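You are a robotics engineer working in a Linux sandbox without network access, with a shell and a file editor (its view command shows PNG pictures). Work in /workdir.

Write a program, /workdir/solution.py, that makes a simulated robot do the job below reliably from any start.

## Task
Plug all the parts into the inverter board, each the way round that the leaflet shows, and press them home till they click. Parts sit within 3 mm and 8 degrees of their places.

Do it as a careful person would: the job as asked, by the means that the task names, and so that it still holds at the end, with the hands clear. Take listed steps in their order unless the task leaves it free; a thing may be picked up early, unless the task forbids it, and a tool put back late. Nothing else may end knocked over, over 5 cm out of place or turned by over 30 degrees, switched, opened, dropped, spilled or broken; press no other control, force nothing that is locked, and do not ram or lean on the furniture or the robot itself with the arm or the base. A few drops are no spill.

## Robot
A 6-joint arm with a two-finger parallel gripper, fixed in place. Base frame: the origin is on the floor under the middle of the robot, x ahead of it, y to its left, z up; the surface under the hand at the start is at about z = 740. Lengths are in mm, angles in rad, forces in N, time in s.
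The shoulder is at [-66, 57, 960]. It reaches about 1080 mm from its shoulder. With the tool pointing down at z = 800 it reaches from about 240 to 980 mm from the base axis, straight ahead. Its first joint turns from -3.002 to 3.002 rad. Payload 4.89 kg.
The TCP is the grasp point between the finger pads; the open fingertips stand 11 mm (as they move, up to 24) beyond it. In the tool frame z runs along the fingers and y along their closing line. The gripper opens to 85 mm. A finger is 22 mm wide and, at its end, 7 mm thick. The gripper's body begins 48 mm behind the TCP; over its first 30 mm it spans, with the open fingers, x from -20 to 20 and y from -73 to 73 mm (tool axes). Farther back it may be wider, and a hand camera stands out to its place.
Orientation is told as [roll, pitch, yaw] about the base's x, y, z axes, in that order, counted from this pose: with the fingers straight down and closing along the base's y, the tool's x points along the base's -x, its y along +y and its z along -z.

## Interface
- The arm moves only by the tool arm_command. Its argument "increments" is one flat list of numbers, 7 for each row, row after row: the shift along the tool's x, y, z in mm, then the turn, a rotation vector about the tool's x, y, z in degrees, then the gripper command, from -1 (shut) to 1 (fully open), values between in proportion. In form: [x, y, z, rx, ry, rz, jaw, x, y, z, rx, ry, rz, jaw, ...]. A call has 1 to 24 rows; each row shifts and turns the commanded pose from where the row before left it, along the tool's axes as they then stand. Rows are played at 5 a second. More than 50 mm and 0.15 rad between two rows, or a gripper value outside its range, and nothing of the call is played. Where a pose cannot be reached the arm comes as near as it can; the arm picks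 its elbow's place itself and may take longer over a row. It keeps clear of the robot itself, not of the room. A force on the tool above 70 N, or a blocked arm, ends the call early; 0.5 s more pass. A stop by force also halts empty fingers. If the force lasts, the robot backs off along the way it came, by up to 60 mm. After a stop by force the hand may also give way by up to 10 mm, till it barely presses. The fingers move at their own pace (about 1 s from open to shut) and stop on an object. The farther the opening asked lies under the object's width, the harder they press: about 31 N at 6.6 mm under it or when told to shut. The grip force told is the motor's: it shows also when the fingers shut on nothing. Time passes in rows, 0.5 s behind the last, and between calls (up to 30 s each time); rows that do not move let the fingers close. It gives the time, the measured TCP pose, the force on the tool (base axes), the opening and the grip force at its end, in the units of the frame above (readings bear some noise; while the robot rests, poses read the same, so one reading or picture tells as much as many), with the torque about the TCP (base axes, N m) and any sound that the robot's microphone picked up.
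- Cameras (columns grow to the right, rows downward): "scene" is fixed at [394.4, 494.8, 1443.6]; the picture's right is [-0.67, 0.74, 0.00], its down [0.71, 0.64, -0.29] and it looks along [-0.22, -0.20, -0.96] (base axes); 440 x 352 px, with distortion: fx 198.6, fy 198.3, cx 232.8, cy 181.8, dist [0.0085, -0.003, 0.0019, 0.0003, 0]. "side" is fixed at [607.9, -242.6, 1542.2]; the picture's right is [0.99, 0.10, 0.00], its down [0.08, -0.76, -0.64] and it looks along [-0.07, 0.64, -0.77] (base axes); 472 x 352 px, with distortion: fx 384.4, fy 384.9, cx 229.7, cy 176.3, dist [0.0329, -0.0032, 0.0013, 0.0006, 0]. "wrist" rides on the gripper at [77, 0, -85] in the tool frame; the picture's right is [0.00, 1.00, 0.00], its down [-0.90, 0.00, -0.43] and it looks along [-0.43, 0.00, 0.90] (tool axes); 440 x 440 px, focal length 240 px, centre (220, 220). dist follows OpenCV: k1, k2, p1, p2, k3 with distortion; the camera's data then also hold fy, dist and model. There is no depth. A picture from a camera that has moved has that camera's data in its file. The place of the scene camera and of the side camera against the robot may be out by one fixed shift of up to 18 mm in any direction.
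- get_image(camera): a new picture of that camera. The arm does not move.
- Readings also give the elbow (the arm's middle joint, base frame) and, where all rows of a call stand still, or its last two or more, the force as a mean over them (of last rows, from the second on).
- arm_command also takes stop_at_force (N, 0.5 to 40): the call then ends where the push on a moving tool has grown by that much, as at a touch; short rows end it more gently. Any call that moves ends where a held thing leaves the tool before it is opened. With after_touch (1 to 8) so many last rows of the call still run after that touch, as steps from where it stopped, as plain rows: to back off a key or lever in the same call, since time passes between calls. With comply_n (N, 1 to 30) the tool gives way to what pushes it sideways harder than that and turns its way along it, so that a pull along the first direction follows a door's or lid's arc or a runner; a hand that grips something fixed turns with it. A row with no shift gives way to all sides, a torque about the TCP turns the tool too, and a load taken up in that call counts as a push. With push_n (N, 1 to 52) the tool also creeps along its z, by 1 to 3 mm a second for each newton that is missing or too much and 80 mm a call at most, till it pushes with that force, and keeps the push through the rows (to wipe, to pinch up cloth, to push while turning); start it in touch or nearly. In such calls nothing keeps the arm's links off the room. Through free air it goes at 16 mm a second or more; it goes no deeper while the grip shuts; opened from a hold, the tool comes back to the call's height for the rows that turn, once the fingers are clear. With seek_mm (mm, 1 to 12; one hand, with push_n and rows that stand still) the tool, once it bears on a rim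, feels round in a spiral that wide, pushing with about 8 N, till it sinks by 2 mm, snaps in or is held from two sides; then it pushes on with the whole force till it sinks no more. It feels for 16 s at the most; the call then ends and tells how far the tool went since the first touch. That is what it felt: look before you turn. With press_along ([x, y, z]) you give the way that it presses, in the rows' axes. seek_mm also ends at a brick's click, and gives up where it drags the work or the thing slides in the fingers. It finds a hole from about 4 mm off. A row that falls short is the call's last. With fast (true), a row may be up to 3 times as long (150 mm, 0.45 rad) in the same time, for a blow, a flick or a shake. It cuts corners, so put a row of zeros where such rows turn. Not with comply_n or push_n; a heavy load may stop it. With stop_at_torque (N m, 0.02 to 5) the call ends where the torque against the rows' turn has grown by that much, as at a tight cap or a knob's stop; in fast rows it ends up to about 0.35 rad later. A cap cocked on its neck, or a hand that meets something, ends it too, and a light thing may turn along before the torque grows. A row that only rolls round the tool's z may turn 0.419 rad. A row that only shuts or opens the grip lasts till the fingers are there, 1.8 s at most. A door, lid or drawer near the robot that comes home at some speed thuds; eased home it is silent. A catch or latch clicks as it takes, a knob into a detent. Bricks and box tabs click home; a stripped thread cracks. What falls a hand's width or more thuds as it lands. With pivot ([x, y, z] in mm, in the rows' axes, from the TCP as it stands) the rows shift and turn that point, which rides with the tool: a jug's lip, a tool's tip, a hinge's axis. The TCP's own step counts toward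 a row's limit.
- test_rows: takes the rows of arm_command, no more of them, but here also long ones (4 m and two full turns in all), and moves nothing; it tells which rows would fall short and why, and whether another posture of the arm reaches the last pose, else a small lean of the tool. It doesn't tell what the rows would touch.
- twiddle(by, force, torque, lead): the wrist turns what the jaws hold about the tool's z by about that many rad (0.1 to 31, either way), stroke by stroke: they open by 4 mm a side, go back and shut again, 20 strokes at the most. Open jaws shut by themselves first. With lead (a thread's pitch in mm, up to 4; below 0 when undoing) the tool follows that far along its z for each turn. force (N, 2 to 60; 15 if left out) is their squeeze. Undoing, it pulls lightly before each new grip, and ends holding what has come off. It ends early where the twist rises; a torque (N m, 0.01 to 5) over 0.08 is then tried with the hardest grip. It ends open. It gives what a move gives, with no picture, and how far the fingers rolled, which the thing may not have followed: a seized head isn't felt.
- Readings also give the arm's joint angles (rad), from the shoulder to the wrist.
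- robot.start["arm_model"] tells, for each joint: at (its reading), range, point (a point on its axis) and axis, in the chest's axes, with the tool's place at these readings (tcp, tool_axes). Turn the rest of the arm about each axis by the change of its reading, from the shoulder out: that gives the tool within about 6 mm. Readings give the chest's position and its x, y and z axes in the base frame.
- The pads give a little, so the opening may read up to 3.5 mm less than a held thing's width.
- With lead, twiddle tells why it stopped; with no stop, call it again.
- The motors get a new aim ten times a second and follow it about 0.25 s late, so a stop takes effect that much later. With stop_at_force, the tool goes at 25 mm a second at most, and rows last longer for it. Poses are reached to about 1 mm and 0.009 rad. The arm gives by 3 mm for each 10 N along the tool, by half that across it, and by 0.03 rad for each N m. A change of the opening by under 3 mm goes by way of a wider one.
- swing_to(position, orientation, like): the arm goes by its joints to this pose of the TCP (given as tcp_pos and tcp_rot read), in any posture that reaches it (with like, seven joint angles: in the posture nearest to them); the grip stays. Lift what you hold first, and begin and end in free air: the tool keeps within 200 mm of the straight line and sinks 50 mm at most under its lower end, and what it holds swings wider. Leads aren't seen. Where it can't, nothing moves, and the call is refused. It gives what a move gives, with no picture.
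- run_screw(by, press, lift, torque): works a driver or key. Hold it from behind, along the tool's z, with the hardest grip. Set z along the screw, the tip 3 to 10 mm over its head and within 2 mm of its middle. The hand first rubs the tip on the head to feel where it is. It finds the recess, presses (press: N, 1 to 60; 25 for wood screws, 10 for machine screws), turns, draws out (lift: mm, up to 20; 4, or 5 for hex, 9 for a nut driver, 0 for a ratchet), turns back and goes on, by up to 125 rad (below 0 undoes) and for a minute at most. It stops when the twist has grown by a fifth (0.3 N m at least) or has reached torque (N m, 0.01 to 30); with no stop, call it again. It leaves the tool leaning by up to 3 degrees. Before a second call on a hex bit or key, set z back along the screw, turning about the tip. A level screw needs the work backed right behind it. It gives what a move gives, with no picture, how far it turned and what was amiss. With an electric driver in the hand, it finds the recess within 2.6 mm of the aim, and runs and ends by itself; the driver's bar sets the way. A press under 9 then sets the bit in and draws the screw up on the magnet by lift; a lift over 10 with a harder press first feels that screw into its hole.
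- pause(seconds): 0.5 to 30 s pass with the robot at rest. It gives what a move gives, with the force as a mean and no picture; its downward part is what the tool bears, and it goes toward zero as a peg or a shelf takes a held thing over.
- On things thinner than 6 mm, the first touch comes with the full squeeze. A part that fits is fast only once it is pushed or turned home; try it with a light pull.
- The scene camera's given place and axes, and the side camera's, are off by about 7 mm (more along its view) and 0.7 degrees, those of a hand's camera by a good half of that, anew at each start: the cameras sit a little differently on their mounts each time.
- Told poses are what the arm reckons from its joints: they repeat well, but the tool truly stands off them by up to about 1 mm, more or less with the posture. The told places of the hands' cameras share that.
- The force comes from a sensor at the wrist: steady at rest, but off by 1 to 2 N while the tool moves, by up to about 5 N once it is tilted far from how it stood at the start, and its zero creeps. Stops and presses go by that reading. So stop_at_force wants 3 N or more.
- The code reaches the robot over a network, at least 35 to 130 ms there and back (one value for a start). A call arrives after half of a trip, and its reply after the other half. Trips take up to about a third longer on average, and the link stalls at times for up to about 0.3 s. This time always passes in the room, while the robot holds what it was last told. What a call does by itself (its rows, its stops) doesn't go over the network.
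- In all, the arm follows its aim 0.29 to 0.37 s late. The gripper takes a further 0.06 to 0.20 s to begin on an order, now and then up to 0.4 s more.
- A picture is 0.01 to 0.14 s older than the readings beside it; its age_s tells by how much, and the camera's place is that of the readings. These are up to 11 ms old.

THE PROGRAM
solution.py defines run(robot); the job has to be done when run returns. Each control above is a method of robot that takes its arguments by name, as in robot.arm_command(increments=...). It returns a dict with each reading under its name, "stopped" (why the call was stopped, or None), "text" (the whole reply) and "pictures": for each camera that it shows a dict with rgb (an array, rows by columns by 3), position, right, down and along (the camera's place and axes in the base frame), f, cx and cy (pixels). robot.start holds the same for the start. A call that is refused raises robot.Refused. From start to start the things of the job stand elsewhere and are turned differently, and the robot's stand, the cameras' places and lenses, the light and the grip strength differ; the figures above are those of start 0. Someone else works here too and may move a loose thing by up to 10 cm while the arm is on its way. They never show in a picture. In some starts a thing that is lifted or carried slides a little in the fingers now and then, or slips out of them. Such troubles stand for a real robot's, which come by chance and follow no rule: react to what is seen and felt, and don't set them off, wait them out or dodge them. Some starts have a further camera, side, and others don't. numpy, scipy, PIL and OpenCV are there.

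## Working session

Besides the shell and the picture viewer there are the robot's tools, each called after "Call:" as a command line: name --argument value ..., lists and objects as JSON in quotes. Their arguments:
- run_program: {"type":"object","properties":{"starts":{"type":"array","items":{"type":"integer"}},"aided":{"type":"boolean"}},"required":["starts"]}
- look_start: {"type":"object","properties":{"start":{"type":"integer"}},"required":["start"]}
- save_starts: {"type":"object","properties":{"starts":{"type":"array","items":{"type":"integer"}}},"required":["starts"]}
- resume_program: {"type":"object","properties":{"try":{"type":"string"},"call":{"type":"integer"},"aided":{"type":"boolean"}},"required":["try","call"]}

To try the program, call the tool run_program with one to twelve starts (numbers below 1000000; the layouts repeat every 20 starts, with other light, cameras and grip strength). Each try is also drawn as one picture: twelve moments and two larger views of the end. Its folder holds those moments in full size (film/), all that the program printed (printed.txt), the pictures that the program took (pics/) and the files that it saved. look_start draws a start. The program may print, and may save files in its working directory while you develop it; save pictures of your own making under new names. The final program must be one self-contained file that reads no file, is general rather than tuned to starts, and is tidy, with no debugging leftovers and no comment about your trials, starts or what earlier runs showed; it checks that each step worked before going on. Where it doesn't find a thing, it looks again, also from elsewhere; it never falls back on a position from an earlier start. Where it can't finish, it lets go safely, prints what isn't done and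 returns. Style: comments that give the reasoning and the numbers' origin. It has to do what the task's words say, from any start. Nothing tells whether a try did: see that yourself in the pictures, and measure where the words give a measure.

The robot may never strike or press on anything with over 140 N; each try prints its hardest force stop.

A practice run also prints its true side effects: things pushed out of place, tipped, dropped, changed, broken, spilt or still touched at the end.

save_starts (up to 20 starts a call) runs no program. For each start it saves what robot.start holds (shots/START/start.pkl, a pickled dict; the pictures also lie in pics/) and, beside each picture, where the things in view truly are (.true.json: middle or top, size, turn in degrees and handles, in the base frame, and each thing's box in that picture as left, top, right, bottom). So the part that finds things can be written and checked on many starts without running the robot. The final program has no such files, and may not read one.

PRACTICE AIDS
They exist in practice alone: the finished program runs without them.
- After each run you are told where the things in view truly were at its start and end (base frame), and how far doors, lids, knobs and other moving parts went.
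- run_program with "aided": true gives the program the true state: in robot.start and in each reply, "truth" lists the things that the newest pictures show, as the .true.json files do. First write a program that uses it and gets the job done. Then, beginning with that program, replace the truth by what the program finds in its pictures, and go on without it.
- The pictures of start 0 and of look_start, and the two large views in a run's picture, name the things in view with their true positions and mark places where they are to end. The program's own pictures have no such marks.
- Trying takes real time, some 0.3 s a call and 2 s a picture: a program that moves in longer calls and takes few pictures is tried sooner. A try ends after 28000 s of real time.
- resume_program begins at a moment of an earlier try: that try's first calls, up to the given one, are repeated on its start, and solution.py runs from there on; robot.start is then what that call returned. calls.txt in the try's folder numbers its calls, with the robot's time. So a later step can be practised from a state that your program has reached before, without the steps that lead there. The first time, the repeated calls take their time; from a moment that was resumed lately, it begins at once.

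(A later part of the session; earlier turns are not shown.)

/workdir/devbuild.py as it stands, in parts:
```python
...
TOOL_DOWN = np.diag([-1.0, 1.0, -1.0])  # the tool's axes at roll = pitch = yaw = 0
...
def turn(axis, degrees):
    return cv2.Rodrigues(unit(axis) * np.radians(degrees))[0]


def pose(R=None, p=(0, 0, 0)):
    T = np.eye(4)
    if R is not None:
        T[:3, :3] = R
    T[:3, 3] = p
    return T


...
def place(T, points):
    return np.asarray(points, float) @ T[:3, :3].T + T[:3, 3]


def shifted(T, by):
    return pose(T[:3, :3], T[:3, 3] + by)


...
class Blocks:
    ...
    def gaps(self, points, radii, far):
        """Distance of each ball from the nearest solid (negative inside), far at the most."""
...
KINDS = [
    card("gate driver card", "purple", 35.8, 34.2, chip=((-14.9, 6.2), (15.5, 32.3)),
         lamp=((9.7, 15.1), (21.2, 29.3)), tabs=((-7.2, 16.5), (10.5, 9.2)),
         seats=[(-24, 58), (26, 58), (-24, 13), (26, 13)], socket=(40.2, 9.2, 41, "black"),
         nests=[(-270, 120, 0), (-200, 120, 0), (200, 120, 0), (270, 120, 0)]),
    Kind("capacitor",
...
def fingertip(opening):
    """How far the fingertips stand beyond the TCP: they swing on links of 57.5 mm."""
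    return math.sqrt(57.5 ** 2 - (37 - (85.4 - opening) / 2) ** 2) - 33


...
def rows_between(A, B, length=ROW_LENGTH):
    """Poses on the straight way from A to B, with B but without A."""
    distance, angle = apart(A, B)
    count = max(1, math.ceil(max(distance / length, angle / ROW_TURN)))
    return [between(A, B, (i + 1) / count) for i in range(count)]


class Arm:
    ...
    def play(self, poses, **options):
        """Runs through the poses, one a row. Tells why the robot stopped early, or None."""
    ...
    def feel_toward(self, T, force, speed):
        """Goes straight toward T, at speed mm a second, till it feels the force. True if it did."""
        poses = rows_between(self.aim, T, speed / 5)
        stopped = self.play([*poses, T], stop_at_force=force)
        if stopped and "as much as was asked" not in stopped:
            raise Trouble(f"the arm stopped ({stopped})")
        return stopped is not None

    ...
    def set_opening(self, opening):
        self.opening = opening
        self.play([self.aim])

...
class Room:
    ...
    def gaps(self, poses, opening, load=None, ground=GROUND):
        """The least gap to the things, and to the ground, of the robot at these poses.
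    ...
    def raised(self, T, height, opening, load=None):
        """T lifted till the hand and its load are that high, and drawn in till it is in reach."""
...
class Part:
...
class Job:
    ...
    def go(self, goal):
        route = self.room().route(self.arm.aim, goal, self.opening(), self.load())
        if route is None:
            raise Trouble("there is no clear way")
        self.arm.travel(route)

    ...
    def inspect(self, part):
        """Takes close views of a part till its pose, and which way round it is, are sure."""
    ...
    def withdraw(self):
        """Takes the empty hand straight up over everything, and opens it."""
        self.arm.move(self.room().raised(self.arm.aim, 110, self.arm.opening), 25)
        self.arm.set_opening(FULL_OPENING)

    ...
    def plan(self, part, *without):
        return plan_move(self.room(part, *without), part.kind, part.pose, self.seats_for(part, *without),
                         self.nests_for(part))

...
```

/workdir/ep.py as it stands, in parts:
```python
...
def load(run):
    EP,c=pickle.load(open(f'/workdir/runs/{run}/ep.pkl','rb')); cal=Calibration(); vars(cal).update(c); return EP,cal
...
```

```bash
cd /workdir; cat src/d_things.py; cat src/i_room.py
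```

```text
# ======================================================================================
# The kit. Sizes are measured from close pictures, and from the fingers' opening on the parts.
#
# The board's frame has x along its long side, toward the relay; y toward the leaflet; z up from
# the mat. A part's frame stands in the middle of its body's underside and, once the part is
# seated the way round that the leaflet shows, has the board's axes: the capacitor's stripe
# toward +x, the cards' chips and the terminals' wire holes toward -y, the relay's bar and the
# wide end of the sensor's wedge toward -x.
# ======================================================================================

PCB_TOP, MAT_THICKNESS = 30.5, 8.0
MAT = ((-390, 390), (-115, 250))
TABLE = ((-600, 600), (-370, 465))


class Kind:
    """A kind of part.

    seats: where its sockets are, with their size, the height of their tops and their paint.
    nests: the black holders on the mat that fit it, each with its turn in degrees.
    grips: where the pads may bear: closing axis, ranges of x, y and z, what it costs, and the
    frame that these are told in if that is not the part's.
    A keyed part's pins fit one way round only; a reversible part is right either way round.
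    """

    def __init__(self, name, prisms, seats, socket, nests, grips, keyed=False, reversible=False):
        self.name, self.shape, self.keyed, self.reversible = name, Shape(prisms), keyed, reversible
        self.paint, self.round = prisms[0].paint, prisms[0].smooth and prisms[0].axes[2, 2] == 1
        self.pin_length, self.height = -self.shape.corners[:, 2].min(), self.shape.corners[:, 2].max()
        self.grips = grips
        width, depth, top, paint = socket
        self.seats = [pose(None, (x, y, top)) for x, y in seats]
        self.sockets = [box(span(width, x), span(depth, y), (PCB_TOP - 1, top), paint) for x, y in seats]
        # A nest is a copy of the socket, 1.5 mm larger, without the top millimetre's lead-in.
        top -= PCB_TOP + 0.9
        self.nests = [pose(turn(Z, degrees), (x, y, top)) for x, y, degrees in nests]
        self.nest_boxes = [box(span((depth if degrees else width) + 1.5, x),
                               span((width if degrees else depth) + 1.5, y), (-1, top), "black")
                           for x, y, degrees in nests]

    def marked(self):
        """Which points of the fine skin lie on the body, but differ from its main paint."""
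        skin, _ = self.shape.skin(1.2)
        on_body = Shape(self.shape.solids[:1]).gap(skin[:, :3] - 0.7 * skin[:, 3:6]) < 0
        plain = np.isin(skin[:, 7], (PAINT[self.paint], PAINT["print"], PAINT["any"]))
        return on_body & (skin[:, 2] > 1) & ~plain

    def lying(self):
        """The turns that lay the part on each of its sides."""
        return [turn(X, 90) @ turn(Z, roll) for roll in range(0, 360, 45 if self.round else 90)]

    def rests(self):
        """The turns in which it may be found: upright, upside down, on a side, or propped."""
        turns = [np.eye(3), turn(X, 180), *self.lying]
        blocks = self.shape.blocks
        weight_at = np.average(blocks[:, :3], axis=0, weights=blocks[:, 12:15].prod(1))
        faces = ConvexHull(self.shape.corners).equations
        for normal, offset in zip(faces[:, :3], faces[:, 3]):
            foot = weight_at - (normal @ weight_at + offset) * normal
            stable = (faces[:, :3] @ foot + faces[:, 3]).max() < 0.01
            if stable and all(R[2] @ normal > -0.88 for R in turns):
                turns.append(turn(np.cross(normal, -Z), np.degrees(np.arccos(-normal[2]))))
        return turns


def pins(places, length, width=1.4, depth=1.4):
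    return [box(span(width, x), span(depth), (-length, 0), "metal", crisp=width > 5) for x in places]


def card(name, paint, width, height, chip, lamp, tabs, **more):
    chip_x, chip_z = chip
    prisms = [box(span(width), span(1.6), (0, height), paint),
              box(chip_x, (-10.2, -0.8), chip_z, "black", bevel=0.4),
              box(lamp[0], (-4.2, -0.8), lamp[1], "any", crisp=False),
              *[box(span(w, x), span(1.6), (-8, 0), "gold") for x, w in tabs]]
    return Kind(name, prisms, grips=[(Y, chip_x, (-10.2, 0.8), chip_z, 0),
                                     (X, span(width), span(1.6), (0, height), 2),
                                     (X, chip_x, (-10.2, -0.8), chip_z, 2),
                                     (Z, chip_x, (-10.2, -0.8), chip_z, 4)], keyed=True, **more)


def block_grips(width, depth, height, pin_length):
    """Across either pair of sides; or, only to move the part, from its top to its pins' ends."""
    return [(X, span(width), span(depth), (0, height), 0.2),
            (Y, span(width), span(depth), (0, height), 0),
            (Z, span(width - 8), span(2), (-pin_length, height), 4)]


def ring_grip(degrees, reach, cost):
    """Through the middle of the choke's ring, aslant: to its far side, or on to a pin's end."""
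    return X, (-19, reach), span(12), span(2.6), cost, pose(turn(Y, degrees), 23.3 * Z)


def terminal(name, paint, width, screws, **more):
    prisms = [box(span(width), span(16.7), (0, 20.8), paint, bevel=0.7),
              *[box(span(6, x), span(6), (-8.5, 0), paint, bevel=0.5) for x in screws],
              *[mark(circle(2.85, x, 0, 10), 21.1, "metal") for x in screws],
              *[mark(rectangle(span(6.6, x), (6, 14)), -8.55, "black", "y", -1) for x in screws]]
    return Kind(name, prisms, grips=block_grips(width, 16.7, 20.8, 8.5), **more)


# In the order of the leaflet's steps.
KINDS = [
    card("gate driver card", "purple", 35.8, 34.2, chip=((-14.9, 6.2), (15.5, 32.3)),
         lamp=((9.7, 15.1), (21.2, 29.3)), tabs=((-7.2, 16.5), (10.5, 9.2)),
         seats=[(-24, 58), (26, 58), (-24, 13), (26, 13)], socket=(40.2, 9.2, 41, "black"),
         nests=[(-270, 120, 0), (-200, 120, 0), (200, 120, 0), (270, 120, 0)]),
    Kind("capacitor",
         [Prism(circle(14.85, count=30), 0, 40.1, "navy", bevel=1, smooth=True,
                sides=["white"] * 2 + ["navy"] * 25 + ["white"] * 3),
          *pins((-5, 5), 6), mark(circle(11.5, count=20), 40.3, "metal"),
          mark(rectangle((11.1, 14.4), span(11.4)), 40.6, "white")],
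         seats=[(-94, -36), (-94, 11), (-94, 58)], socket=(26.2, 22.2, 38, "black"),
         nests=[(-200, 50, 0), (-270, 50, 90), (-340, 50, 0)],
         grips=[(X, span(30), span(1), (1, 39), 0), (Z, span(11), span(1.4), (-6, 40.1), 4)]),
    Kind("current sensor",
         [box(span(29.8), span(13.4), (0, 27.4), "blue", bevel=0.7), *pins((-9, 3, 9), 6.6),
          mark([(-9.5, -4.6), (10, -0.9), (10, 0.9), (-9.5, 4.6)], 27.7, "white")],
         seats=[(95, 8)], socket=(30.4, 14.4, 39, "white"), nests=[(270, 50, 90)],
         grips=block_grips(29.8, 13.4, 27.4, 6.6), keyed=True),
    Kind("ring choke",
         [Prism(circle(17.9, 0, 23.3, 30), -6.4, 6.4, "copper", "y", bevel=1.5, smooth=True),
          box(span(35.7), span(19.6), (0, 4.7), "black", bevel=0.5), *pins((-12, 12), 6.6),
          *[mark(circle(9.2, 0, 23.3, 16), 6.4 * side, "any", "y", side) for side in (-1, 1)]],
         seats=[(95, 55)], socket=(36.4, 20.4, 39, "white"), nests=[(340, 50, 0)],
         grips=[(Y, span(26), span(16), (11, 38), 0), ring_grip(0, 19, 0.2),
                *[ring_grip(side * 15, 19, 2) for side in (-1, 1)],
                *[ring_grip(degrees, 32.4, 6) for degrees in (67, 113)]],
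         reversible=True),
    card("control card", "red", 60, 40.6, chip=((-25, 10.4), (20.2, 37.9)),
         lamp=((18.4, 23.5), (27.6, 35.7)), tabs=((-9.4, 34.4), (19.4, 13.1)),
         seats=[(4, -28)], socket=(64.2, 9.2, 41, "black"), nests=[(210, -15, 0)]),
    Kind("relay",
         [box(span(28.8), span(25.8), (0, 25.4), "black", bevel=0.7),
          *pins((-8,), 8.6, 5, 1), *pins((3, 9.5), 8.6, 2.8, 1),
          mark(rectangle((-12.7, -6), span(22.5)), 25.7, "white"),
          mark(rectangle((-4, 12.5), span(19)), 25.7, "print", crisp=False)],
         seats=[(100, -36)], socket=(32.3, 26.3, 41, "grey"), nests=[(200, 50, 0)],
         grips=block_grips(28.8, 25.8, 25.4, 8.6), keyed=True),
    Kind("fuse",
         [box(span(28.8), span(6.6), (0, 18.6), "yellow", bevel=0.5),
          box(span(28.8), span(8.6), (18.5, 22), "yellow", bevel=0.5), *pins((-8, 8), 11.6, 8.3)],
         seats=[(-45, -68), (0, -68)], socket=(34.2, 12.3, 44, "black"),
         nests=[(-200, -15, 0), (-270, -15, 90)],
         grips=[(X, span(28.8), span(6.6), (0, 22), 0), (Y, span(28.8), span(8.6), (18.5, 22), 0),
                (Z, span(22), span(1.4), (-11.6, 22), 4)], reversible=True),
    terminal("green terminal block", "green", 30.5, (-10.2, 0, 10.2), seats=[(55, -72)],
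             socket=(34.9, 14.4, 41, "green"), nests=[(300, -15, 0)]),
    terminal("orange terminal block", "orange", 20.2, (-5.1, 5.1), seats=[(-112, -73)],
             socket=(24.7, 14.4, 41, "orange"), nests=[(-340, -15, 0)]),
]


def board_prisms():
    heat_sink = box(span(270), span(170), (-1, PCB_TOP - 1.5), "grey", crisp=False)
    pcb = box(span(270), span(170), (PCB_TOP - 1.6, PCB_TOP), "pcb")
    # White bars beside the capacitors' sockets show where the stripes go.
    bars = [mark(rectangle((-77.8, -69.3), span(22.5, y)), PCB_TOP, "white") for y in (-36, 11, 58)]
    return [heat_sink, pcb, *bars, *[p for kind in KINDS for p in kind.sockets + kind.nest_boxes]]


BOARD = Shape(board_prisms(), edge_spacing=4.0)
# The mat has black sides, and black lettering in one corner.
MAT_SHAPE = Shape([box(*MAT, (-MAT_THICKNESS, 0), "mat"),
                   box(MAT[0], span(0.2, MAT[1][0]), (-MAT_THICKNESS, 0), "black"),
                   box(MAT[0], span(0.2, MAT[1][1]), (-MAT_THICKNESS, 0), "black"),
                   box(span(0.2, MAT[0][0]), MAT[1], (-MAT_THICKNESS, 0), "black"),
                   box(span(0.2, MAT[0][1]), MAT[1], (-MAT_THICKNESS, 0), "black"),
                   box((-378, -285), (-110, -96), (-1, 0), "black")])
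# The table stands in a corner of the room. Nothing lower than its top is of use to the arm.
TABLE_SHAPE = Shape([box(span(4000), span(4000), (-300, -MAT_THICKNESS), "table")])
WALLS = Shape([box(span(4000), (TABLE[1][1], 900), (-MAT_THICKNESS, 1500), "any"),
               box((TABLE[0][1], 1100), span(4000), (-MAT_THICKNESS, 1500), "any")])
# The leaflet, 420 by 325 mm, stands just behind the mat and leans back by 28 degrees.
LEAFLET = Shape([box(span(422), (0, 80), (-10, 328), "any")])
GROUND_SHAPES = [(MAT_SHAPE, pose()), (TABLE_SHAPE, pose())]
FIXTURES = [(BOARD, pose()), (WALLS, pose()), (LEAFLET, pose(turn(X, -28.3), (0, 253, -MAT_THICKNESS)))]

# ======================================================================================
# The hand and the arm, as balls
# ======================================================================================

FULL_OPENING, PAD_WIDTH, PAD_LENGTH = 85.0, 22.0, 37.5
# The wrist camera in the tool's frame, as the robot tells it: right, down, along, place.
MOUNT = pose(np.array([[0, 1, 0], [-0.9028, 0, -0.43], [-0.43, 0, 0.9028]]).T, (76.9, 0, -83.6))


def fingertip(opening):
    """How far the fingertips stand beyond the TCP: they swing on links of 57.5 mm."""
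    return math.sqrt(57.5 ** 2 - (37 - (85.4 - opening) / 2) ** 2) - 33


def balls(x, y, z, radius):
    """Balls that fill a box, as rows of middle and radius."""
    def spread(low, high):
        inner = max(high - low - 2 * radius, 0)
        return (low + high) / 2 + np.linspace(-0.5, 0.5, math.ceil(inner / (1.6 * radius)) + 1) * inner

    return np.array([(*p, radius) for p in itertools.product(spread(*x), spread(*y), spread(*z))])


def rod(a, b, radius):
    count = math.ceil(np.linalg.norm(np.subtract(b, a)) / (1.2 * radius)) + 1
    return np.c_[np.linspace(a, b, count), np.full(count, radius)]


# A finger, with y counted out from the pad's face and z from its tip: the tip's corners, the
# pad, the stiffener behind it, the knuckle.
FINGER = np.vstack([[(x, y, 0, 0) for x in (-11, -5.5, 0, 5.5, 11) for y in (0, 7.5)],
                    balls((-11, 11), (0, 7.5), (-12, 0), 2),
                    balls((-11, 11), (0, 7.5), (-39, -10), 3.75),
                    balls((-8, 8), (6, 14), (-38, -7), 4),
                    balls((-12, 12), (10, 22), (-42, -29), 6),
                    balls((-14, 14), (0, 32), (-58, -37), 7)])
# Palm, motor, coupling and force sensor; the camera with its strut; the box on the other side.
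PALM = np.vstack([balls((-24, 24), (-38, 38), (-100, -62), 13), rod((0, 0, -108), (0, 0, -205), 43),
                  balls((66, 104), (-18, 18), (-114, -76), 10), rod((40, 0, -125), (80, 0, -105), 10),
                  balls((-54.5, -33), (-17.5, 17.5), (-120.5, -81.5), 6)])


@functools.lru_cache(maxsize=None)
def hand_balls(opening):
    """The hand at an opening, in the tool's frame; the fingers' balls come first."""
    half, tip = opening / 2, fingertip(opening)
    crank = math.radians(-11 + 46 * (1 - opening / FULL_OPENING))
    elbow = (30.6 + 32 * math.cos(crank), -83.5 + 32 * math.sin(crank))
    links = np.vstack([rod((x, 13, -77.5), (x, half + 7.5, tip - 44.5), 7) for x in (-13, 0, 13)] +
                      [rod((x, *elbow), (x, half + 25.5, tip - 51), 8) for x in (-6, 6)] +
                      [rod((x, *elbow), (x, 30.6, -83.5), 9) for x in (-6, 6)])
    finger, mirror = FINGER + (0, half, tip, 0), (1, -1, 1, 1)
    return np.vstack([finger, finger * mirror, links, links * mirror, PALM])


def arm_balls(q):
    """The wrist's housings and the forearm at these joint angles, in the base's frame."""
    elbow, first, second, third = chain(q)[1]
    return np.vstack([rod(elbow, first, 52), rod(first, second, 60), rod(second, third, 60)])

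# ======================================================================================
# Keeping clear of things: routes and viewpoints
# ======================================================================================

BERTH = 12.0  # kept on the way, where the arm lags and cuts corners by a few mm
GROUND = Blocks(GROUND_SHAPES)
COLUMN = Shape([Prism(circle(90, *SHOULDER[:2]), 0, SHOULDER[2] + 90, "any", smooth=True)])
# Loose parts may be anywhere by now. None is taller than this, so all sideways moves pass over it.
CLUTTER = Blocks([(TABLE_SHAPE, pose(None, 58 * Z))])
# The same for a part that is not accounted for, and may lie on the board.
ON_BOARD = Shape([box(span(280), span(180), (0, 105), "any")])


class Room:
    """The bench with the given things on it, [(shape, pose), ...].

    mishaps: tool poses at which a step has failed.
    """

    def __init__(self, calibration, things, mishaps=()):
        self.board, self.base, self.mishaps = calibration.board, inverse(calibration.board), mishaps
        self.things = Blocks([*FIXTURES, (COLUMN, self.base), *things])

    def joints(self, T):
        return joints_for(self.board @ T)

    def mishaps_at(self, T):
        return sum(np.less(apart(T, other), (30, 25)).all() for other in self.mishaps)

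    def gaps(self, poses, opening, load=None, ground=GROUND):
        """The least gap to the things, and to the ground, of the robot at these poses.

        load: points of a held part in the tool's frame. Out of reach counts as no gap at all.
        """
        hand = hand_balls(round(opening))
        # Only the fingers' shape is known closely; the rest gets a margin, the arm a larger one.
        hand = hand + np.outer(np.arange(len(hand)) >= 2 * len(FINGER), (0, 0, 0, 2))
        if load is not None:
            hand = np.vstack([hand, np.c_[load, np.ones(len(load))]])
        everything = []
        for T in poses:
            q = self.joints(T)
            if q is None:
                return -99.0, -99.0
            arm = arm_balls(q)
            everything += [np.c_[place(T, hand[:, :3]), hand[:, 3]],
                           np.c_[place(self.base, arm[:, :3]), arm[:, 3] + 8]]
        everything = np.vstack(everything)
        return tuple(blocks.gaps(everything[:, :3], everything[:, 3], 2 * BERTH).min()
                     for blocks in (self.things, ground))

    def glides(self, A, B, length):
        """Ways from A to B: the tool turns as the joints would; it goes straight, or as they would."""
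        first, last = self.joints(A), self.joints(B)
        if first is None or last is None:
            yield rows_between(A, B, length)
            return
        for straight in (True, False):
            count = len(rows_between(A, B, length))
            while True:
                shares = np.linspace(0, 1, count + 1)
                poses = [self.base @ chain(first + share * (last - first))[0] for share in shares]
                if straight:
                    poses = [pose(T[:3, :3], between(A, B, share)[:3, 3]) for T, share in zip(poses, shares)]
                excess = (np.array([apart(*pair) for pair in itertools.pairwise(poses)]) /
                          (length, ROW_TURN)).max()
                if excess <= 1.001:
                    break
                count = math.ceil(count * excess)
            joints = [self.joints(T) for T in poses]
            if all(q is not None for q in joints) and np.abs(np.diff(joints, axis=0)).max() < 0.4:
                yield poses[1:]

    def leg(self, A, B, opening, load, upright=None):
        """Rows of a clear way from A to B, or None. An upright leg gives its lower end."""
        ground, berth, length = CLUTTER, BERTH, ROW_LENGTH
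        if upright is not None:
            # Close to its end the way can be no wider than that is.
            ground, berth, length = GROUND, min(BERTH, min(self.gaps([upright], opening, load)) - 1.5), 25
        for poses in self.glides(A, B, length):
            halfway = [between(a, b, 0.5) for a, b in zip([A, *poses], poses)]
            if min(self.gaps(poses + halfway, opening, load, ground)) >= berth:
                return poses
        return None

    def raised(self, T, height, opening, load=None):
        """T lifted till the hand and its load are that high, and drawn in till it is in reach."""
        hand = hand_balls(round(opening))
        lowest = (place(T, hand[:, :3])[:, 2] - hand[:, 3]).min()
        if load is not None:
            lowest = min(lowest, place(T, load)[:, 2].min())
        inward = unit((place(self.base, SHOULDER) - T[:3, 3]) * (1, 1, 0))
        for drawn in (0, 15, 30, 60, 100, 150, -30, -60, -100):
            lifted = shifted(T, max(height - lowest, 0) * Z + drawn * inward)
            if self.joints(lifted) is not None:
                return lifted
        return T

    def route(self, start, goal, opening, load=None):
        """Rows from start to goal, no higher than they need be; None if no way is found."""
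        if min(self.gaps([goal], opening, load)) < 1:
            return None
        direct = self.leg(start, goal, opening, load)
        if direct:
            return direct
        for height in (70, 100, 125, 160, 220, 320):
            up, over = (self.raised(T, height, opening, load) for T in (start, goal))
            legs = [self.leg(start, up, opening, load, start), self.leg(up, over, opening, load),
                    self.leg(over, goal, opening, load, goal)]
            if all(legs):
                # A row of rest at each corner keeps the arm from cutting it.
                return [*legs[0], up, *legs[1], over, *legs[2]]
        return None

    def hidden_share(self, points, eye):
        """The share of the points that things hide from an eye."""
        rays = points[:, None] + np.arange(8, 130, 4)[:, None] * unit(eye - points)[:, None]
        return (self.things.gaps(rays.reshape(-1, 3), 0, 1).reshape(len(points), -1) < 1).any(1).mean()

    def viewpoints(self, tool, point, distances, merit, rng, hidden, count=1500):
        """Tool poses from which the camera sees a point, but for a hidden share; the better ones first.

        merit rates the tool's axes and the directions from the point to the camera; the time to
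        get there from tool, and a leaning hand, count against it.
        """
        yaws = np.where(rng.random(count) < 0.5, heading(tool[:3, 1]) - 90 + rng.normal(0, 15, count),
                        rng.uniform(0, 360, count))
        leans = rng.normal(0, 1, (count, 3)) * (1, 1, 0) * rng.uniform(0, 0.45, (count, 1))
        axes = (Rotation.from_rotvec(leans) * Rotation.from_rotvec(np.outer(np.radians(yaws), Z))).as_matrix()
        axes = axes @ TOOL_DOWN
        # The point goes into the picture's upper half, or between the open fingers.
        slants = np.where(rng.random((count, 1)) < 0.75, rng.uniform((-0.4, -0.5), (0.4, -0.05), (count, 2)),
                          rng.uniform((-0.06, -0.05), (0.06, 0.25), (count, 2)))
        toward = -np.einsum("nij,nj->ni", axes @ MOUNT[:3, :3], unit(np.c_[slants, np.ones(count)]))
        eyes = point + toward * rng.uniform(*distances, (count, 1))
        places = eyes - axes @ MOUNT[:3, 3]
        rows = np.maximum(np.linalg.norm(places - tool[:3, 3], axis=1) / ROW_LENGTH,
                          angles_to(axes, tool[:3, :3]) / ROW_TURN)
        merits = merit(axes, toward) - 0.015 * rows - 0.3 * (leans ** 2).sum(1)
        around = point + 10 * ball_of_directions(14)[:7]
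        for i in np.argsort(-merits):
            T = pose(axes[i], places[i])
            # The fingers must be free to shut there, too.
            if (all(min(self.gaps([T], opening, None, CLUTTER)) > BERTH for opening in (FULL_OPENING, 40, 0))
                    and self.hidden_share(around, eyes[i]) <= hidden):
                yield T


def angles_to(axes, R):
    """Degrees between each of several rotations and one more."""
    return np.degrees(np.arccos(np.clip((np.einsum("nij,ij->n", axes, R) - 1) / 2, -1, 1)))


def novelty(toward, point, views):
    """Merit of directions to look from: aslant by about 30 degrees, and unlike those before."""
    merit = -((np.degrees(np.arccos(toward[:, 2])) - 32) / 35) ** 2
    earlier = [unit(view.eye - point) for view in views if view.shows(point[None])[0]]
    if earlier:
        nearest = np.degrees(np.arccos(np.clip(toward @ np.transpose(earlier), -1, 1))).min(1)
        merit += 1.5 * np.minimum(nearest / 55, 1)
    return merit
```

```bash
cd /workdir; cat src/h_arm.py; cat src/b_shapes.py; cat ep.py; ls; ls runs | tail -30
```

```text
# ======================================================================================
# Driving the arm
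# ======================================================================================

ROW_LENGTH, ROW_TURN, ROWS_A_CALL = 46.0, 8.2, 24  # just under the robot's limits; mm, degrees


class Trouble(Exception):
    """A step did not work. The job looks again and tries anew."""


def rows_between(A, B, length=ROW_LENGTH):
    """Poses on the straight way from A to B, with B but without A."""
    distance, angle = apart(A, B)
    count = max(1, math.ceil(max(distance / length, angle / ROW_TURN)))
    return [between(A, B, (i + 1) / count) for i in range(count)]


class Arm:
    """Takes and tells poses in the board's frame.

    The robot adds each row to the pose it was last told, which it does not tell back, and from
    which the tool may lag by a millimetre of friction or more under load. So that pose is kept
    here, as the aim.
    """

    def __init__(self, robot, calibration):
        self.robot, self.calibration, self.clicked = robot, calibration, False
        self.note(robot.start)
        self.commanded, self.opening = self.measured, min(self.width, FULL_OPENING)

    def note(self, reply):
        R = Rotation.from_euler("xyz", reply["tcp_rot"]).as_matrix() @ TOOL_DOWN
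        self.measured, self.width = pose(R, reply["tcp_pos"]), reply["gripper_width"]
        self.base_force = np.array(reply["ft_force"], float)
        self.time, self.why, self.stopped = reply["t"], str(reply.get("stopped")), bool(reply.get("stopped"))  # dev
        self.clicked |= "snap" in str(reply.get("heard"))

    @property
    def tool(self):
        return inverse(self.calibration.board) @ self.measured

    @property
    def aim(self):
        return inverse(self.calibration.board) @ self.commanded

    @property
    def force(self):
        return self.base_force @ self.calibration.board[:3, :3]

    def play(self, poses, **options):
        """Runs through the poses, one a row. Tells why the robot stopped early, or None."""
        jaw = float(np.clip(2 * self.opening / FULL_OPENING - 1, -1, 1))
        for first in range(0, len(poses), ROWS_A_CALL):
            rows, last = [], self.commanded
            for T in poses[first:first + ROWS_A_CALL]:
                T = self.calibration.board @ T
                step, last = inverse(last) @ T, T
                rows += [*step[:3, 3].tolist(), *np.degrees(rotvec(step[:3, :3])).tolist(), jaw]
            try:
                reply = self.robot.arm_command(increments=rows, **options)
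            except self.robot.Refused as refusal:
                raise Trouble(f"the robot refused a move ({refusal})") from refusal
            self.note(reply)
            self.commanded = last
            if reply["stopped"] or "push_n" in options:
                # The robot has chosen its own place. A turn that was done still stands.
                turned = apart(last, self.measured)[1] < 1.5
                self.commanded = pose((last if turned else self.measured)[:3, :3], self.measured[:3, 3])
                return reply["stopped"]
        return None

    def travel(self, poses):
        """Runs through free air, and comes to rest so that a picture can be taken."""
        way = [self.aim, *poses]
        stopped = self.play([*poses, poses[-1], poses[-1]])
        distance, angle = apart(self.commanded, self.measured)
        # At rest in free air the tool shows where the aim truly is, but for friction.
        self.commanded = between(self.commanded, self.measured, 1 if distance > 2 or angle > 1 else 0.3)
        if stopped:
            raise Trouble(f"the arm was stopped ({stopped})")
        if distance > 8 or angle > 4:
            # The robot keeps clear of itself and may be in a corner now. The way it came is open.
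            back = way[np.argmin([sum(apart(T, self.tool)) for T in way])::-1]
            self.play(rows_between(self.aim, back[0]) + back)
            raise Trouble("the arm fell short of its goal")

    def move(self, T, length=ROW_LENGTH):
        self.travel(rows_between(self.aim, T, length))

    def feel_toward(self, T, force, speed):
        """Goes straight toward T, at speed mm a second, till it feels the force. True if it did."""
        poses = rows_between(self.aim, T, speed / 5)
        stopped = self.play([*poses, T], stop_at_force=force)
        if stopped and "as much as was asked" not in stopped:
            raise Trouble(f"the arm stopped ({stopped})")
        return stopped is not None

    def aim_for(self, T, tool):
        """The aim that takes the tool, now seen at tool, to T in spite of the joints' friction.

        About half of the lag that friction has left stays over a small move.
        """
        return shifted(T, np.clip((self.aim[:3, 3] - tool[:3, 3]) / 2, -1, 1))

    def set_opening(self, opening):
        self.opening = opening
        self.play([self.aim])

    def picture(self, camera="wrist"):
        reply = self.robot.get_image(camera=camera)
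        self.clicked |= "snap" in str(reply.get("heard"))
        return reply["pictures"][camera]

    def view(self):
        return View(self.picture(), self.width, self.calibration)


# ======================================================================================
# Shapes: every thing is a set of boxes and cylinders with flat marks on them
# ======================================================================================

# Axes in which a prism's outline is drawn, for each direction in which it is drawn out.
PRISM_AXES = {"z": np.array([X, Y, Z]), "y": np.array([X, Z, Y]), "x": np.array([Y, Z, X])}


def ball_of_directions(count):
    """Directions spread evenly, on a golden spiral."""
    z = 1 - 2 * (np.arange(count) + 0.5) / count
    around = np.arange(count) * np.pi * (3 - np.sqrt(5))
    return np.c_[np.sqrt(1 - z * z) * np.cos(around), np.sqrt(1 - z * z) * np.sin(around), z]


DIRECTIONS = ball_of_directions(200)


class Prism:
    """A convex outline drawn out from lo to hi along an axis.

    bevel is the radius of its rounded edges; a smooth prism stands for a cylinder. With facing
    (+1 or -1) it is only a mark on a face that looks that way along the axis. sides gives each
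    side a paint of its own. A prism that is not crisp shows no edges worth looking for.
    """

    def __init__(self, outline, lo, hi, paint, axis="z", bevel=0.0, smooth=False, facing=0,
                 sides=None, crisp=True):
        self.outline, self.lo, self.hi = np.array(outline, float), lo, hi  # anticlockwise
        self.axes, self.bevel, self.smooth = PRISM_AXES[axis], bevel, smooth
        self.facing, self.crisp = facing, crisp
        self.paint, self.side_paints = paint, sides or [paint] * len(self.outline)
        self.steps = np.roll(self.outline, -1, 0) - self.outline
        self.outward = unit(self.steps[:, ::-1] * [1, -1])
        self.corners = np.r_[self.lift(self.outline, lo), self.lift(self.outline, hi)]
        self.normals = np.r_[self.lift(self.outward, 0), [-self.axes[2], self.axes[2]]]
        self.offsets = np.r_[(self.outward * self.outline).sum(1), -lo, hi]

    def lift(self, flat, height):
        return np.c_[flat, np.broadcast_to(height, len(flat))] @ self.axes

    def block(self):
        """Middle, axes, half sizes and radius of the outline's corners, as one row."""
        low, high = np.r_[self.outline.min(0), self.lo], np.r_[self.outline.max(0), self.hi]
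        half = (high - low) / 2
        return np.r_[(low + half) @ self.axes, self.axes.ravel(), half, half[:2].min() * self.smooth]

    def edges(self, spacing):
        """Rows of: point, direction, the two faces' normals, bevel, smooth, length stood for."""
        rows = []

        def add(a, b, n1, n2, smooth=False):
            length = np.linalg.norm(b - a)
            count = max(1, int(length / spacing + 0.37))
            for s in (np.arange(count) + 0.5) / count:
                rows.append(np.r_[a + s * (b - a), (b - a) / length, n1, n2, self.bevel, smooth,
                                  length / count])

        n = len(self.outline)
        low, high, up = self.corners[:n], self.corners[n:], self.axes[2]
        for i in range(n):
            j = (i + 1) % n
            if self.facing:
                add(high[i], high[j], self.facing * up, self.facing * up)
            else:
                add(low[i], low[j], self.normals[i], -up)
                add(high[i], high[j], self.normals[i], up)
                add(low[j], high[j], self.normals[i], self.normals[j],
                    self.smooth and self.side_paints[i] == self.side_paints[j])
        return np.array(rows)

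    def skin(self, spacing):
        """Rows of: a point of the surface, its normal, the area that it stands for, its paint."""
        def spread(a, b):
            count = max(1, int(abs(b - a) / spacing + 0.6))
            return a + (b - a) * (np.arange(count) + 0.5) / count

        low, high = self.outline.min(0), self.outline.max(0)
        grid = np.array(list(itertools.product(spread(low[0], high[0]), spread(low[1], high[1]))))
        grid = grid[(grid @ self.outward.T <= self.offsets[:-2] + 1e-6).all(1)]
        area = cv2.contourArea(self.outline.astype(np.float32))
        patches = [(self.lift(grid, height), sign * self.axes[2], area, self.paint)
                   for sign, height in ((-1, self.lo), (1, self.hi))
                   if self.facing in (0, sign) and len(grid)]
        if not self.facing:
            for corner, step, normal, paint in zip(self.outline, self.steps, self.normals,
                                                   self.side_paints):
                length = np.linalg.norm(step)
                s, h = np.meshgrid(spread(0, length) / length, spread(self.lo, self.hi))
                patches.append((self.lift(corner + s.reshape(-1, 1) * step, h.ravel()), normal,
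                                length * (self.hi - self.lo), paint))
        return np.vstack([np.c_[points, np.tile(np.r_[normal, area / len(points), PAINT[paint]],
                                                (len(points), 1))]
                          for points, normal, area, paint in patches])


def rectangle(a, b):
    return [(a[0], b[0]), (a[1], b[0]), (a[1], b[1]), (a[0], b[1])]


def span(width, middle=0.0):
    return middle - width / 2, middle + width / 2


def circle(radius, a=0.0, b=0.0, count=8):
    angles = (np.arange(count) + 0.5) * 2 * np.pi / count
    # The corners lie as far outside the true circle as the sides' middles lie inside it.
    radius = radius * 2 / (1 + np.cos(np.pi / count))
    return np.c_[a + radius * np.cos(angles), b + radius * np.sin(angles)]


def box(x, y, z, paint, **more):
    return Prism(rectangle(x, y), z[0], z[1], paint, **more)


def mark(outline, height, paint, axis="z", facing=1, crisp=True):
    return Prism(outline, height, height, paint, axis, facing=facing, crisp=crisp)


class Shape:
    """Prisms in one frame."""

    def __init__(self, prisms, edge_spacing=2.0):
        self.prisms, self.edge_spacing = prisms, edge_spacing
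        self.solids = [p for p in prisms if not p.facing]
        self.corners = np.vstack([p.corners for p in self.solids])
        self.normals = np.vstack([p.normals for p in self.solids])
        self.offsets = np.concatenate([p.offsets for p in self.solids])
        self.first_face = np.cumsum([0] + [len(p.offsets) for p in self.solids[:-1]])
        self.middle = (self.corners.min(0) + self.corners.max(0)) / 2
        self.radius = np.linalg.norm(self.corners - self.middle, axis=1).max()
        self.blocks = np.array([p.block() for p in self.solids])
        # The paints that each solid may show, its marks' included, as a set of bits.
        self.solid_paints = np.array([
            sum(1 << PAINT[paint] for paint in {solid.paint, *solid.side_paints} | {
                m.paint for m in prisms if m.facing and
                (m.corners.mean(0) @ solid.normals.T - solid.offsets).max() < 1})
            for solid in self.solids])

    def edges(self):
        edges = np.vstack([p.edges(self.edge_spacing) for p in self.prisms if p.crisp])
        # An edge that is sunk in another prism never shows.
        return edges[self.gap(edges[:, :3] + 0.1 * (edges[:, 6:9] + edges[:, 9:12])) > -0.05]

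    @functools.lru_cache(maxsize=None)
    def skin(self, spacing):
        """Rows as Prism.skin gives them, and from which of the DIRECTIONS each can be seen."""
        skins = []
        for i, prism in enumerate(self.prisms):
            skin = prism.skin(spacing * (0.6 if prism.facing else 1))
            bare = self.gap(skin[:, :3] + 0.3 * skin[:, 3:6]) > 0
            for later in self.prisms[i + 1:]:
                if later.facing:
                    outside = (skin[:, :3] @ later.normals.T - later.offsets)[:, :-2].max(1)
                    bare &= (outside > 0) | (skin[:, 3:6] @ later.axes[2] * later.facing < 0.5)
            skins.append(skin[bare])
        skin = np.vstack(skins)
        lifted = skin[:, :3] + 0.6 * skin[:, 3:6]
        seen = [(skin[:, 3:6] @ d < 0.1) | ~self.hides(lifted, self.middle + 200 * d)
                for d in DIRECTIONS]
        return skin.astype(np.float32), np.array(seen)

    def gap(self, points):
        """Distance of points from the shape (negative inside; an underestimate off its edges)."""
        heights = points @ self.normals.T - self.offsets
        return np.maximum.reduceat(heights, self.first_face, axis=1).min(1)

    def hides(self, points, eye):
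        """Which of the points the shape hides from an eye; all in the shape's frame."""
        start = (points @ self.normals.T - self.offsets).astype(np.float32)
        rate = (self.normals @ eye - self.offsets).astype(np.float32) - start
        rate[np.abs(rate) < 1e-6] = 1e-6
        crossing = -start / rate
        enter = np.maximum.reduceat(np.where(rate < 0, crossing, 0), self.first_face, axis=1)
        leave = np.minimum.reduceat(np.where(rate > 0, crossing, 1), self.first_face, axis=1)
        return (leave > np.maximum(enter, 0) + 1e-3).any(1)


class Blocks:
    """The solids of placed shapes, [(shape, pose), ...], for measuring distances."""

    def __init__(self, placed):
        rows = np.vstack([shape.blocks for shape, _ in placed])
        T = np.array([T for shape, T in placed for _ in shape.blocks])
        self.middles = np.einsum("nij,nj->ni", T[:, :3, :3], rows[:, :3]) + T[:, :3, 3]
        self.axes = rows[:, 3:12].reshape(-1, 3, 3) @ T[:, :3, :3].transpose(0, 2, 1)
        self.halves, self.rounding = rows[:, 12:15], rows[:, 15]
        reach = np.einsum("ni,nij->nj", self.halves, np.abs(self.axes))
        self.low, self.high = self.middles - reach, self.middles + reach

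    def gaps(self, points, radii, far):
        """Distance of each ball from the nearest solid (negative inside), far at the most."""
        reach, columns = np.broadcast_to(radii + far, len(points)), points.T.copy()
        low, high = columns - reach, columns + reach
        near = np.flatnonzero((self.high > low.min(1)).all(1) & (self.low < high.max(1)).all(1))
        close = low[2] < self.high[near, 2, None]
        for k in (0, 1):
            close &= (low[k] < self.high[near, k, None]) & (high[k] > self.low[near, k, None])
        solid, ball = np.nonzero(close)
        solid = near[solid]
        local = np.einsum("nij,nj->ni", self.axes[solid], points[ball] - self.middles[solid])
        out, rounding = np.abs(local) - self.halves[solid], self.rounding[solid]
        side = outside(out[:, 0] + rounding, out[:, 1] + rounding) - rounding
        gaps = np.full(len(points), float(far))
        np.minimum.at(gaps, ball, outside(side, out[:, 2]) + far - reach[ball])
        return gaps


def outside(a, b):
    """Signed distance from a corner, given the signed distances from its two sides."""
    return np.hypot(np.maximum(a, 0), np.maximum(b, 0)) + np.minimum(np.maximum(a, b), 0)
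from rp import *
def load(run):
    EP,c=pickle.load(open(f'/workdir/runs/{run}/ep.pkl','rb')); cal=Calibration(); vars(cal).update(c); return EP,cal
@functools.lru_cache(maxsize=None)
def picfiles(run):
    ns=[int(l.split()[0]) for l in open(f'/workdir/runs/{run}/calls.txt') if 'get_image' in l]
    fs=sorted(glob.glob(f'/workdir/runs/{run}/pics/*.png'),key=lambda f:int(f.split('/')[-1].split('_')[0]))
    fs=[f for f in fs if not f.split('/')[-1].startswith('000_')]
    assert len(fs)==len(ns),(len(fs),len(ns))
    return dict(zip(ns,fs))
def pic(run,n):
    f=picfiles(run)[n]
    d=json.load(open(f[:-4]+'.json')); d['rgb']=np.array(Image.open(f).convert('RGB')); d['n']=n; return d
def things(pl): return [(KINDS[i].shape,T) for i,T in pl]
def tool_at(EP,cal,n):
    r=[e for e in EP if e[0]=='call' and e[1]==n][0][3]
    return inverse(cal.board)@pose(Rotation.from_euler('xyz',r['tcp_rot']).as_matrix()@TOOL_DOWN,r['tcp_pos']),r
np.set_printoptions(suppress=True,precision=2,linewidth=200)
S.py
__pycache__
base0.py
base1.py
board.pkl
board2.pkl
board3.pkl
build.py
cal.pkl
calls.py
colours.py
dbg.py
devbuild.py
devlib.py
disturb.py
dv.py
e1.py
e2.py
e3.py
e4.py
e5.py
e6.py
e7.py
e8.py
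e9.py
ep.py
fake.py
fitboard.py
fitleaf.py
fitparts.py
h1.pkl
h2.pkl
heldstat.py
lay.py
leaf.py
parts.pkl
pics
probe_hand.py
probe_self.py
rec.py
rect.py
rect2.py
rect3.py
refit.sh
rp.py
runs
s14.txt
s15.txt
s5.txt
s9.txt
sh.py
shots
showfit.py
shownew.py
sim.py
solution.py
src
src_old
src_v1
src_v2
start0
stats.py
stress.py
stuck.pkl
sub.py
t.py
t1.py
t2.py
t3.py
t_box.py
t_hand.py
t_refit.py
t_roll.py
t_scan.py
t_self.py
test_cal.py
test_cal2.py
test_final.py
test_fit.py
test_fit2.py
test_held.py
test_plan.py
test_refit.py
test_rough.py
test_stock.py
test_stock2.py
v
zoom.py
015_start2
015_start4
015_start7
015_start9
016_start7
017_start7
018_start3
018_start7
019_start7
020_start20
020_start22
020_start24
020_start25
020_start27
020_start29
020_start30
020_start32
020_start33
020_start34
021_start14
022_start21
022_start23
022_start26
022_start28
022_start31
022_start35
022_start36
022_start37
022_start38
022_start39
```

```bash
cd /workdir; cat build.py rec.py | head -80; grep -n "nudge\|fuse" runs/022_start23/log.txt | head -20; python3 - <<'E'
from ep import *
cal,L=pickle.load(open('stuck.pkl','rb'))
print(len(L))
for c,k,T in L[:8]: print(c,place(T,KINDS[6].shape.middle),T[:3,:3].ravel())
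E
sed -n 455,475p runs/022_start23/calls.txt | cut -c1-150
```

```text
import glob,sys,os
src=''.join(open(f).read() for f in ['src/a_geometry.py','src/a2_paints.py']+[f for f in sorted(glob.glob('src/[b-z]*.py'))])
dev=src+'\n\ndef log(*args):\n    print(*args)\n'
open('devbuild.py','w').write(dev)
if sys.argv[1:]: src=dev+''.join(open(f).read() for f in sys.argv[1:])
else: src=''.join(l for l in src.splitlines(True) if not l.strip().startswith('log(') and not l.rstrip().endswith('# dev'))
open('solution.py','w').write(src)


# ---- dev recorder ----
import pickle, io, contextlib
NM={'round capacitor':'capacitor','black relay':'relay','yellow fuse':'fuse'}
EP=[]; STATE={'n':0,'truth':None}; SH={id(k.shape):i for i,k in enumerate(KINDS)}
class Proxy:
    def __init__(s,r): s.r=r; s.start=r.start; s.Refused=r.Refused
    def arm_command(s,**k):
        STATE['n']+=1; rep=s.r.arm_command(**k)
        EP.append(('call',STATE['n'],{a:b for a,b in k.items()},{a:b for a,b in rep.items() if a not in('pictures',)}))
        if rep.get('heard') and 'snap' not in str(rep['heard']): log('      HEARD',rep['heard'])
        return rep
    def get_image(s,**k):
        STATE['n']+=1; rep=s.r.get_image(**k); STATE['truth']=rep.get('truth')
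        for p in rep['pictures'].values(): p['n']=STATE['n']
        EP.append(('pic',STATE['n'],rep.get('truth'))); return rep
def pl(things): return [(SH[id(s)],T) for s,T in things]
def vs(views): return [(v.picture['n'],v.opening) for v in views]
def truth_err(kind,T,c):
    m=place(c.board@T,kind.shape.middle)+(0,0,748-c.board[2,3]); ts=[t for t in STATE['truth'] or [] if NM.get(t['name'],t['name'])==kind.name]
    if not ts: return 'no truth'
    t=min(ts,key=lambda t:np.linalg.norm(t['centre']-m))
    return '%s tilt %s/%.0f'%((t['centre']-m)@c.board[:3,:3],t.get('tilt'),np.degrees(np.arccos(np.clip(T[2,2],-1,1))))
_Sight=Sight.__init__
def _s(self,views,known,point,rng,radius=70,held=False):
    _Sight(self,views,known,point,rng,radius,held); self.rec=(vs(views),pl(known),point)
Sight.__init__=_s
_Fit=Fit.__init__
def _f(self,kind,sight,hints=()):
    _Fit(self,kind,sight,hints); EP.append(('fit',STATE['n'],KINDS.index(kind),sight.rec,list(hints),dict(vars(self))))
Fit.__init__=_f
_held=held_pose
def held_pose(kind,view,known,expected,rng,any_roll):
    T=_held(kind,view,known,expected,rng,any_roll); EP.append(('held',STATE['n'],KINDS.index(kind),vs([view]),pl(known),expected,T))
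    log('      #%d truth-expected'%STATE['n'],truth_err(kind,expected,view.calibration),'' if T is None else '| -result '+truth_err(kind,T,view.calibration)); return T
_insp=Job.inspect
def _i(self,part):
    _insp(self,part); log('      #%d truth-inspected'%STATE['n'],truth_err(part.kind,part.pose,self.calibration))
Job.inspect=_i
_run=run
def run(robot):
    job=None; buf=io.StringIO()
    np.set_printoptions(suppress=True,precision=1,linewidth=250,formatter={'float':lambda v:'%.2f'%v if abs(v)<3 else '%.1f'%v if abs(v)<100 else '%.0f'%v})
    try:
        with contextlib.redirect_stdout(buf):
            job=Job(Proxy(robot)); job.run()
    finally:
        open('log.txt','w').write(buf.getvalue()); pickle.dump((EP,dict(vars(job.calibration)) if job else None),open('ep.pkl','wb'))
        L=buf.getvalue().splitlines(); print(sum('looking again' in l for l in L),'troubles;',L[-1])
10:  found fuse [-72.6 157 4.5] [-0.01 -1.00 0.03] [2.52 0.95 0.74 0.83]
11:  found fuse [-409 56.6 -0.42] [0.21 0.97 0.13] [1.91 0.77 0.57 0.57]
222:fuse 687
240:fuse 740
250:fuse: the arm was stopped (stopped in row 17: the held thing left the tool; the commanded pose is now the measured one); looking again.
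251:fuse 775
252:  found fuse [-338 38.6 10.7] [0.12 -0.95 -0.29] [2.44 0.93 0.71 0.80]
264:fuse 824
273:fuse: the arm was stopped (stopped in row 22: the held thing left the tool; the commanded pose is now the measured one); looking again.
274:fuse 859
275:  found fuse [-62.7 -39.4 35.3] [0.01 -1.00 0.05] [1.83 0.68 0.37 0.78]
280:  nudge [-62.0 -18.9 60.7] [4.1 -15.5 0.00] [-0.39 0.31 -0.87]
282:  nudged False [3.2 -15.4 0.22]
283:fuse 902
284:  found fuse [-60.5 -46.3 35.1] [0.02 -1.00 0.09] [1.98 0.73 0.44 0.82]
289:  nudge [-39.2 -56.8 63.2] [-14.0 0.00 0.00] [0.23 0.44 -0.87]
291:  nudged False [-12.2 0.26 1.86]
292:fuse 950
293:  found fuse [-64.5 -45.2 34.9] [-0.00 -1.00 0.04] [2.24 0.87 0.59 0.79]
298:  nudge [-60.7 -18.5 63.5] [0.00 -10.0 0.00] [-0.22 -0.13 -0.97]
50
461 [-62.8  -39.56  35.04] [-0.13  0.05  0.99 -0.99  0.   -0.13 -0.01 -1.    0.05]
482 [-61.14 -46.41  35.05] [-0.04  0.06  1.   -1.   -0.   -0.04 -0.   -1.    0.06]
503 [-64.63 -45.31  35.  ] [ 0.14 -0.04  0.99  0.99  0.   -0.14  0.    1.    0.04]
524 [-64.13 -45.71  35.28] [ 0.06 -0.06  1.    1.    0.01 -0.06 -0.    1.    0.06]
544 [-63.58 -46.24  34.78] [ 0.01  0.08  1.   -1.   -0.01  0.01  0.01 -1.    0.08]
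564 [-64.14 -47.29  34.88] [ 0.   -0.06  1.    1.    0.01 -0.   -0.01  1.    0.06]
585 [-64.42 -46.67  35.26] [-0.02  0.06  1.   -1.   -0.   -0.02  0.   -1.    0.06]
604 [-63.62 -46.28  35.21] [ 0.02 -0.06  1.    1.    0.01 -0.02 -0.01  1.    0.06]
455 866.1 s get_image
456 869.3 s arm_command
457 869.4 s get_image
458 872.6 s arm_command
459 872.7 s get_image
460 876.7 s arm_command
461 876.8 s get_image
462 885.6 s arm_command
463 891.2 s arm_command
464 893.1 s arm_command
465 894.8 s arm_command
466 896.5 s arm_command
467 897.8 s arm_command
468 899.7 s arm_command
469 901.6 s arm_command
470 903.3 s arm_command
471 903.4 s get_image
472 905.5 s arm_command
473 905.6 s get_image
474 907.5 s arm_command
475 907.6 s get_image
```

```bash
cd /workdir; python3 - <<'E'
from ep import *
cal,L=pickle.load(open('stuck.pkl','rb'))
c,k,T=L[0]
import base64
blob=base64.b64encode(pickle.dumps((dict(vars(cal)) if not isinstance(cal,dict) else cal,k,T))).decode()
open('probe_drag.py','w').write('''

import pickle,base64
def run(robot):
    np.set_printoptions(suppress=True,precision=1,linewidth=250)
    c,k,T=pickle.loads(base64.b64decode(%r))
    job=Job(robot); vars(job.calibration).update(c); arm=job.arm
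    for i,P in k:
        p=Part(KINDS[i],P); p.home=np.abs(P[:2,3]).max()<130 and P[2,2]>0.99; job.parts.append(p)
    part=Part(KINDS[6],T); job.parts.append(part)
    room=job.room(part); kind=part.kind
    top=np.r_[place(T,(0,0,11.0))[:2],place(T,kind.shape.corners)[:,2].max()]
    best=None
    for yaw in range(0,360,15):
        tool=pose(turn(Z,yaw)@TOOL_DOWN,top+fingertip(0)*Z)
        g=min(room.gaps(rows_between(tool,shifted(tool,30*Y),5)+[tool],0))
        if best is None or g>best[0]: best=g,yaw,tool
    print(best[:2]); tool=best[2]
    arm.set_opening(0)
    job.go(job.room().raised(tool,top[2]+12,0))
    print(arm.feel_toward(shifted(tool,-4*Z),4,8),arm.tool[:3,3]-tool[:3,3],arm.force)
    a=arm.aim
    print(arm.play(rows_between(a,shifted(a,30*Y),3),push_n=6,press_along=(-a[2,:3]).tolist()),arm.tool[:3,3]-tool[:3,3],arm.force)
    job.withdraw()
    part.pose=shifted(T,30*Y)
    job.inspect(part)
    print(part.middle,place(T,kind.shape.middle),job.plan(part).cost)
''' % blob)
E
python3 build.py probe_drag.py
```

```text
(no output)
```

Call:
resume_program --try "022_start23" --call 460 --aided true

```text
start 23: the program ran to its end; ended at 903 s after 13 calls; force stops 0; side effects: none; picture: runs/023_start23/film.png
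truly, at the start (base frame, mm): gate driver card middle [685.0, -50.0, 771.0], turned -90.0 degrees; gate driver card middle [685.0, 20.0, 771.0], turned -90.0 degrees; gate driver card middle [685.0, -450.0, 771.0], turned -90.0 degrees; gate driver card middle [685.0, -520.0, 771.0], turned -90.0 degrees; round capacitor middle [492.0, -25.0, 771.0], turned -171.0 degrees; round capacitor middle [706.0, -128.0, 771.0], turned -47.0 degrees; round capacitor middle [780.0, 8.0, 771.0], turned 144.0 degrees; ring choke middle [491.0, -602.0, 757.0], turned 31.0 degrees; current sensor middle [722.0, -268.0, 755.0], turned 13.0 degrees; control card middle [550.0, -460.0, 774.0], turned -90.0 degrees; black relay middle [747.0, -416.0, 765.0], turned 155.0 degrees; yellow fuse middle [728.0, -177.0, 752.0], turned 131.0 degrees; yellow fuse middle [627.0, 159.0, 747.0], turned -62.0 degrees; orange terminal block middle [429.0, -82.0, 750.0], turned -115.0 degrees; green terminal block middle [704.0, -681.0, 755.0], turned 124.0 degrees; inverter main board middle [570.0, -250.0, 770.0], turned -90.0 degrees
truly, at the end (base frame, mm): gate driver card middle [624.0, -276.0, 802.0], turned -90.0 degrees; gate driver card middle [579.0, -277.0, 802.0], turned -90.0 degrees; gate driver card middle [579.0, -226.0, 802.0], turned -90.0 degrees; gate driver card middle [624.0, -227.0, 802.0], turned -90.0 degrees; round capacitor middle [628.0, -157.0, 804.0], turned -90.0 degrees; round capacitor middle [534.0, -156.0, 804.0], turned -90.0 degrees; round capacitor middle [581.0, -156.0, 803.0], turned -90.0 degrees; ring choke middle [625.0, -345.0, 805.0], turned -90.0 degrees; current sensor middle [578.0, -345.0, 798.0], turned -90.0 degrees; control card middle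 [538.0, -254.0, 805.0], turned -90.0 degrees; black relay middle [534.0, -351.0, 798.0], turned -90.0 degrees; yellow fuse middle [502.0, -250.0, 797.0], turned 90.0 degrees; yellow fuse middle [560.0, -187.0, 783.0], turned -8.0 degrees; orange terminal block middle [429.0, -82.0, 750.0], turned -115.0 degrees; green terminal block middle [704.0, -681.0, 755.0], turned 124.0 degrees; inverter main board middle [570.0, -250.0, 770.0], turned -90.0 degrees
(np.float64(2.421306751474006), 0)
True [-0.2  0.7  0.3] [-0.3  0.2  1.3]
None [-0.1 30.1  0.1] [-0.8 -0.9  5.5]
  fit 1 [-63.3 -10.3  36. ] [ 0. -1.  0.] dbt,lead,str [  1.6 106.9   2.6]
  fit 2 [-62.7 -10.1  34.9] [-0.   1.   0.1] dbt,lead,str [  0.3 240.8   2.4]
  fit 3 [-62.8 -10.2  34.7] [0.  1.  0.1] dbt,lead,str [  0.2 493.7   2.4]
[-62.8 -10.2  34.7] [-62.8 -39.6  35. ] 40
```

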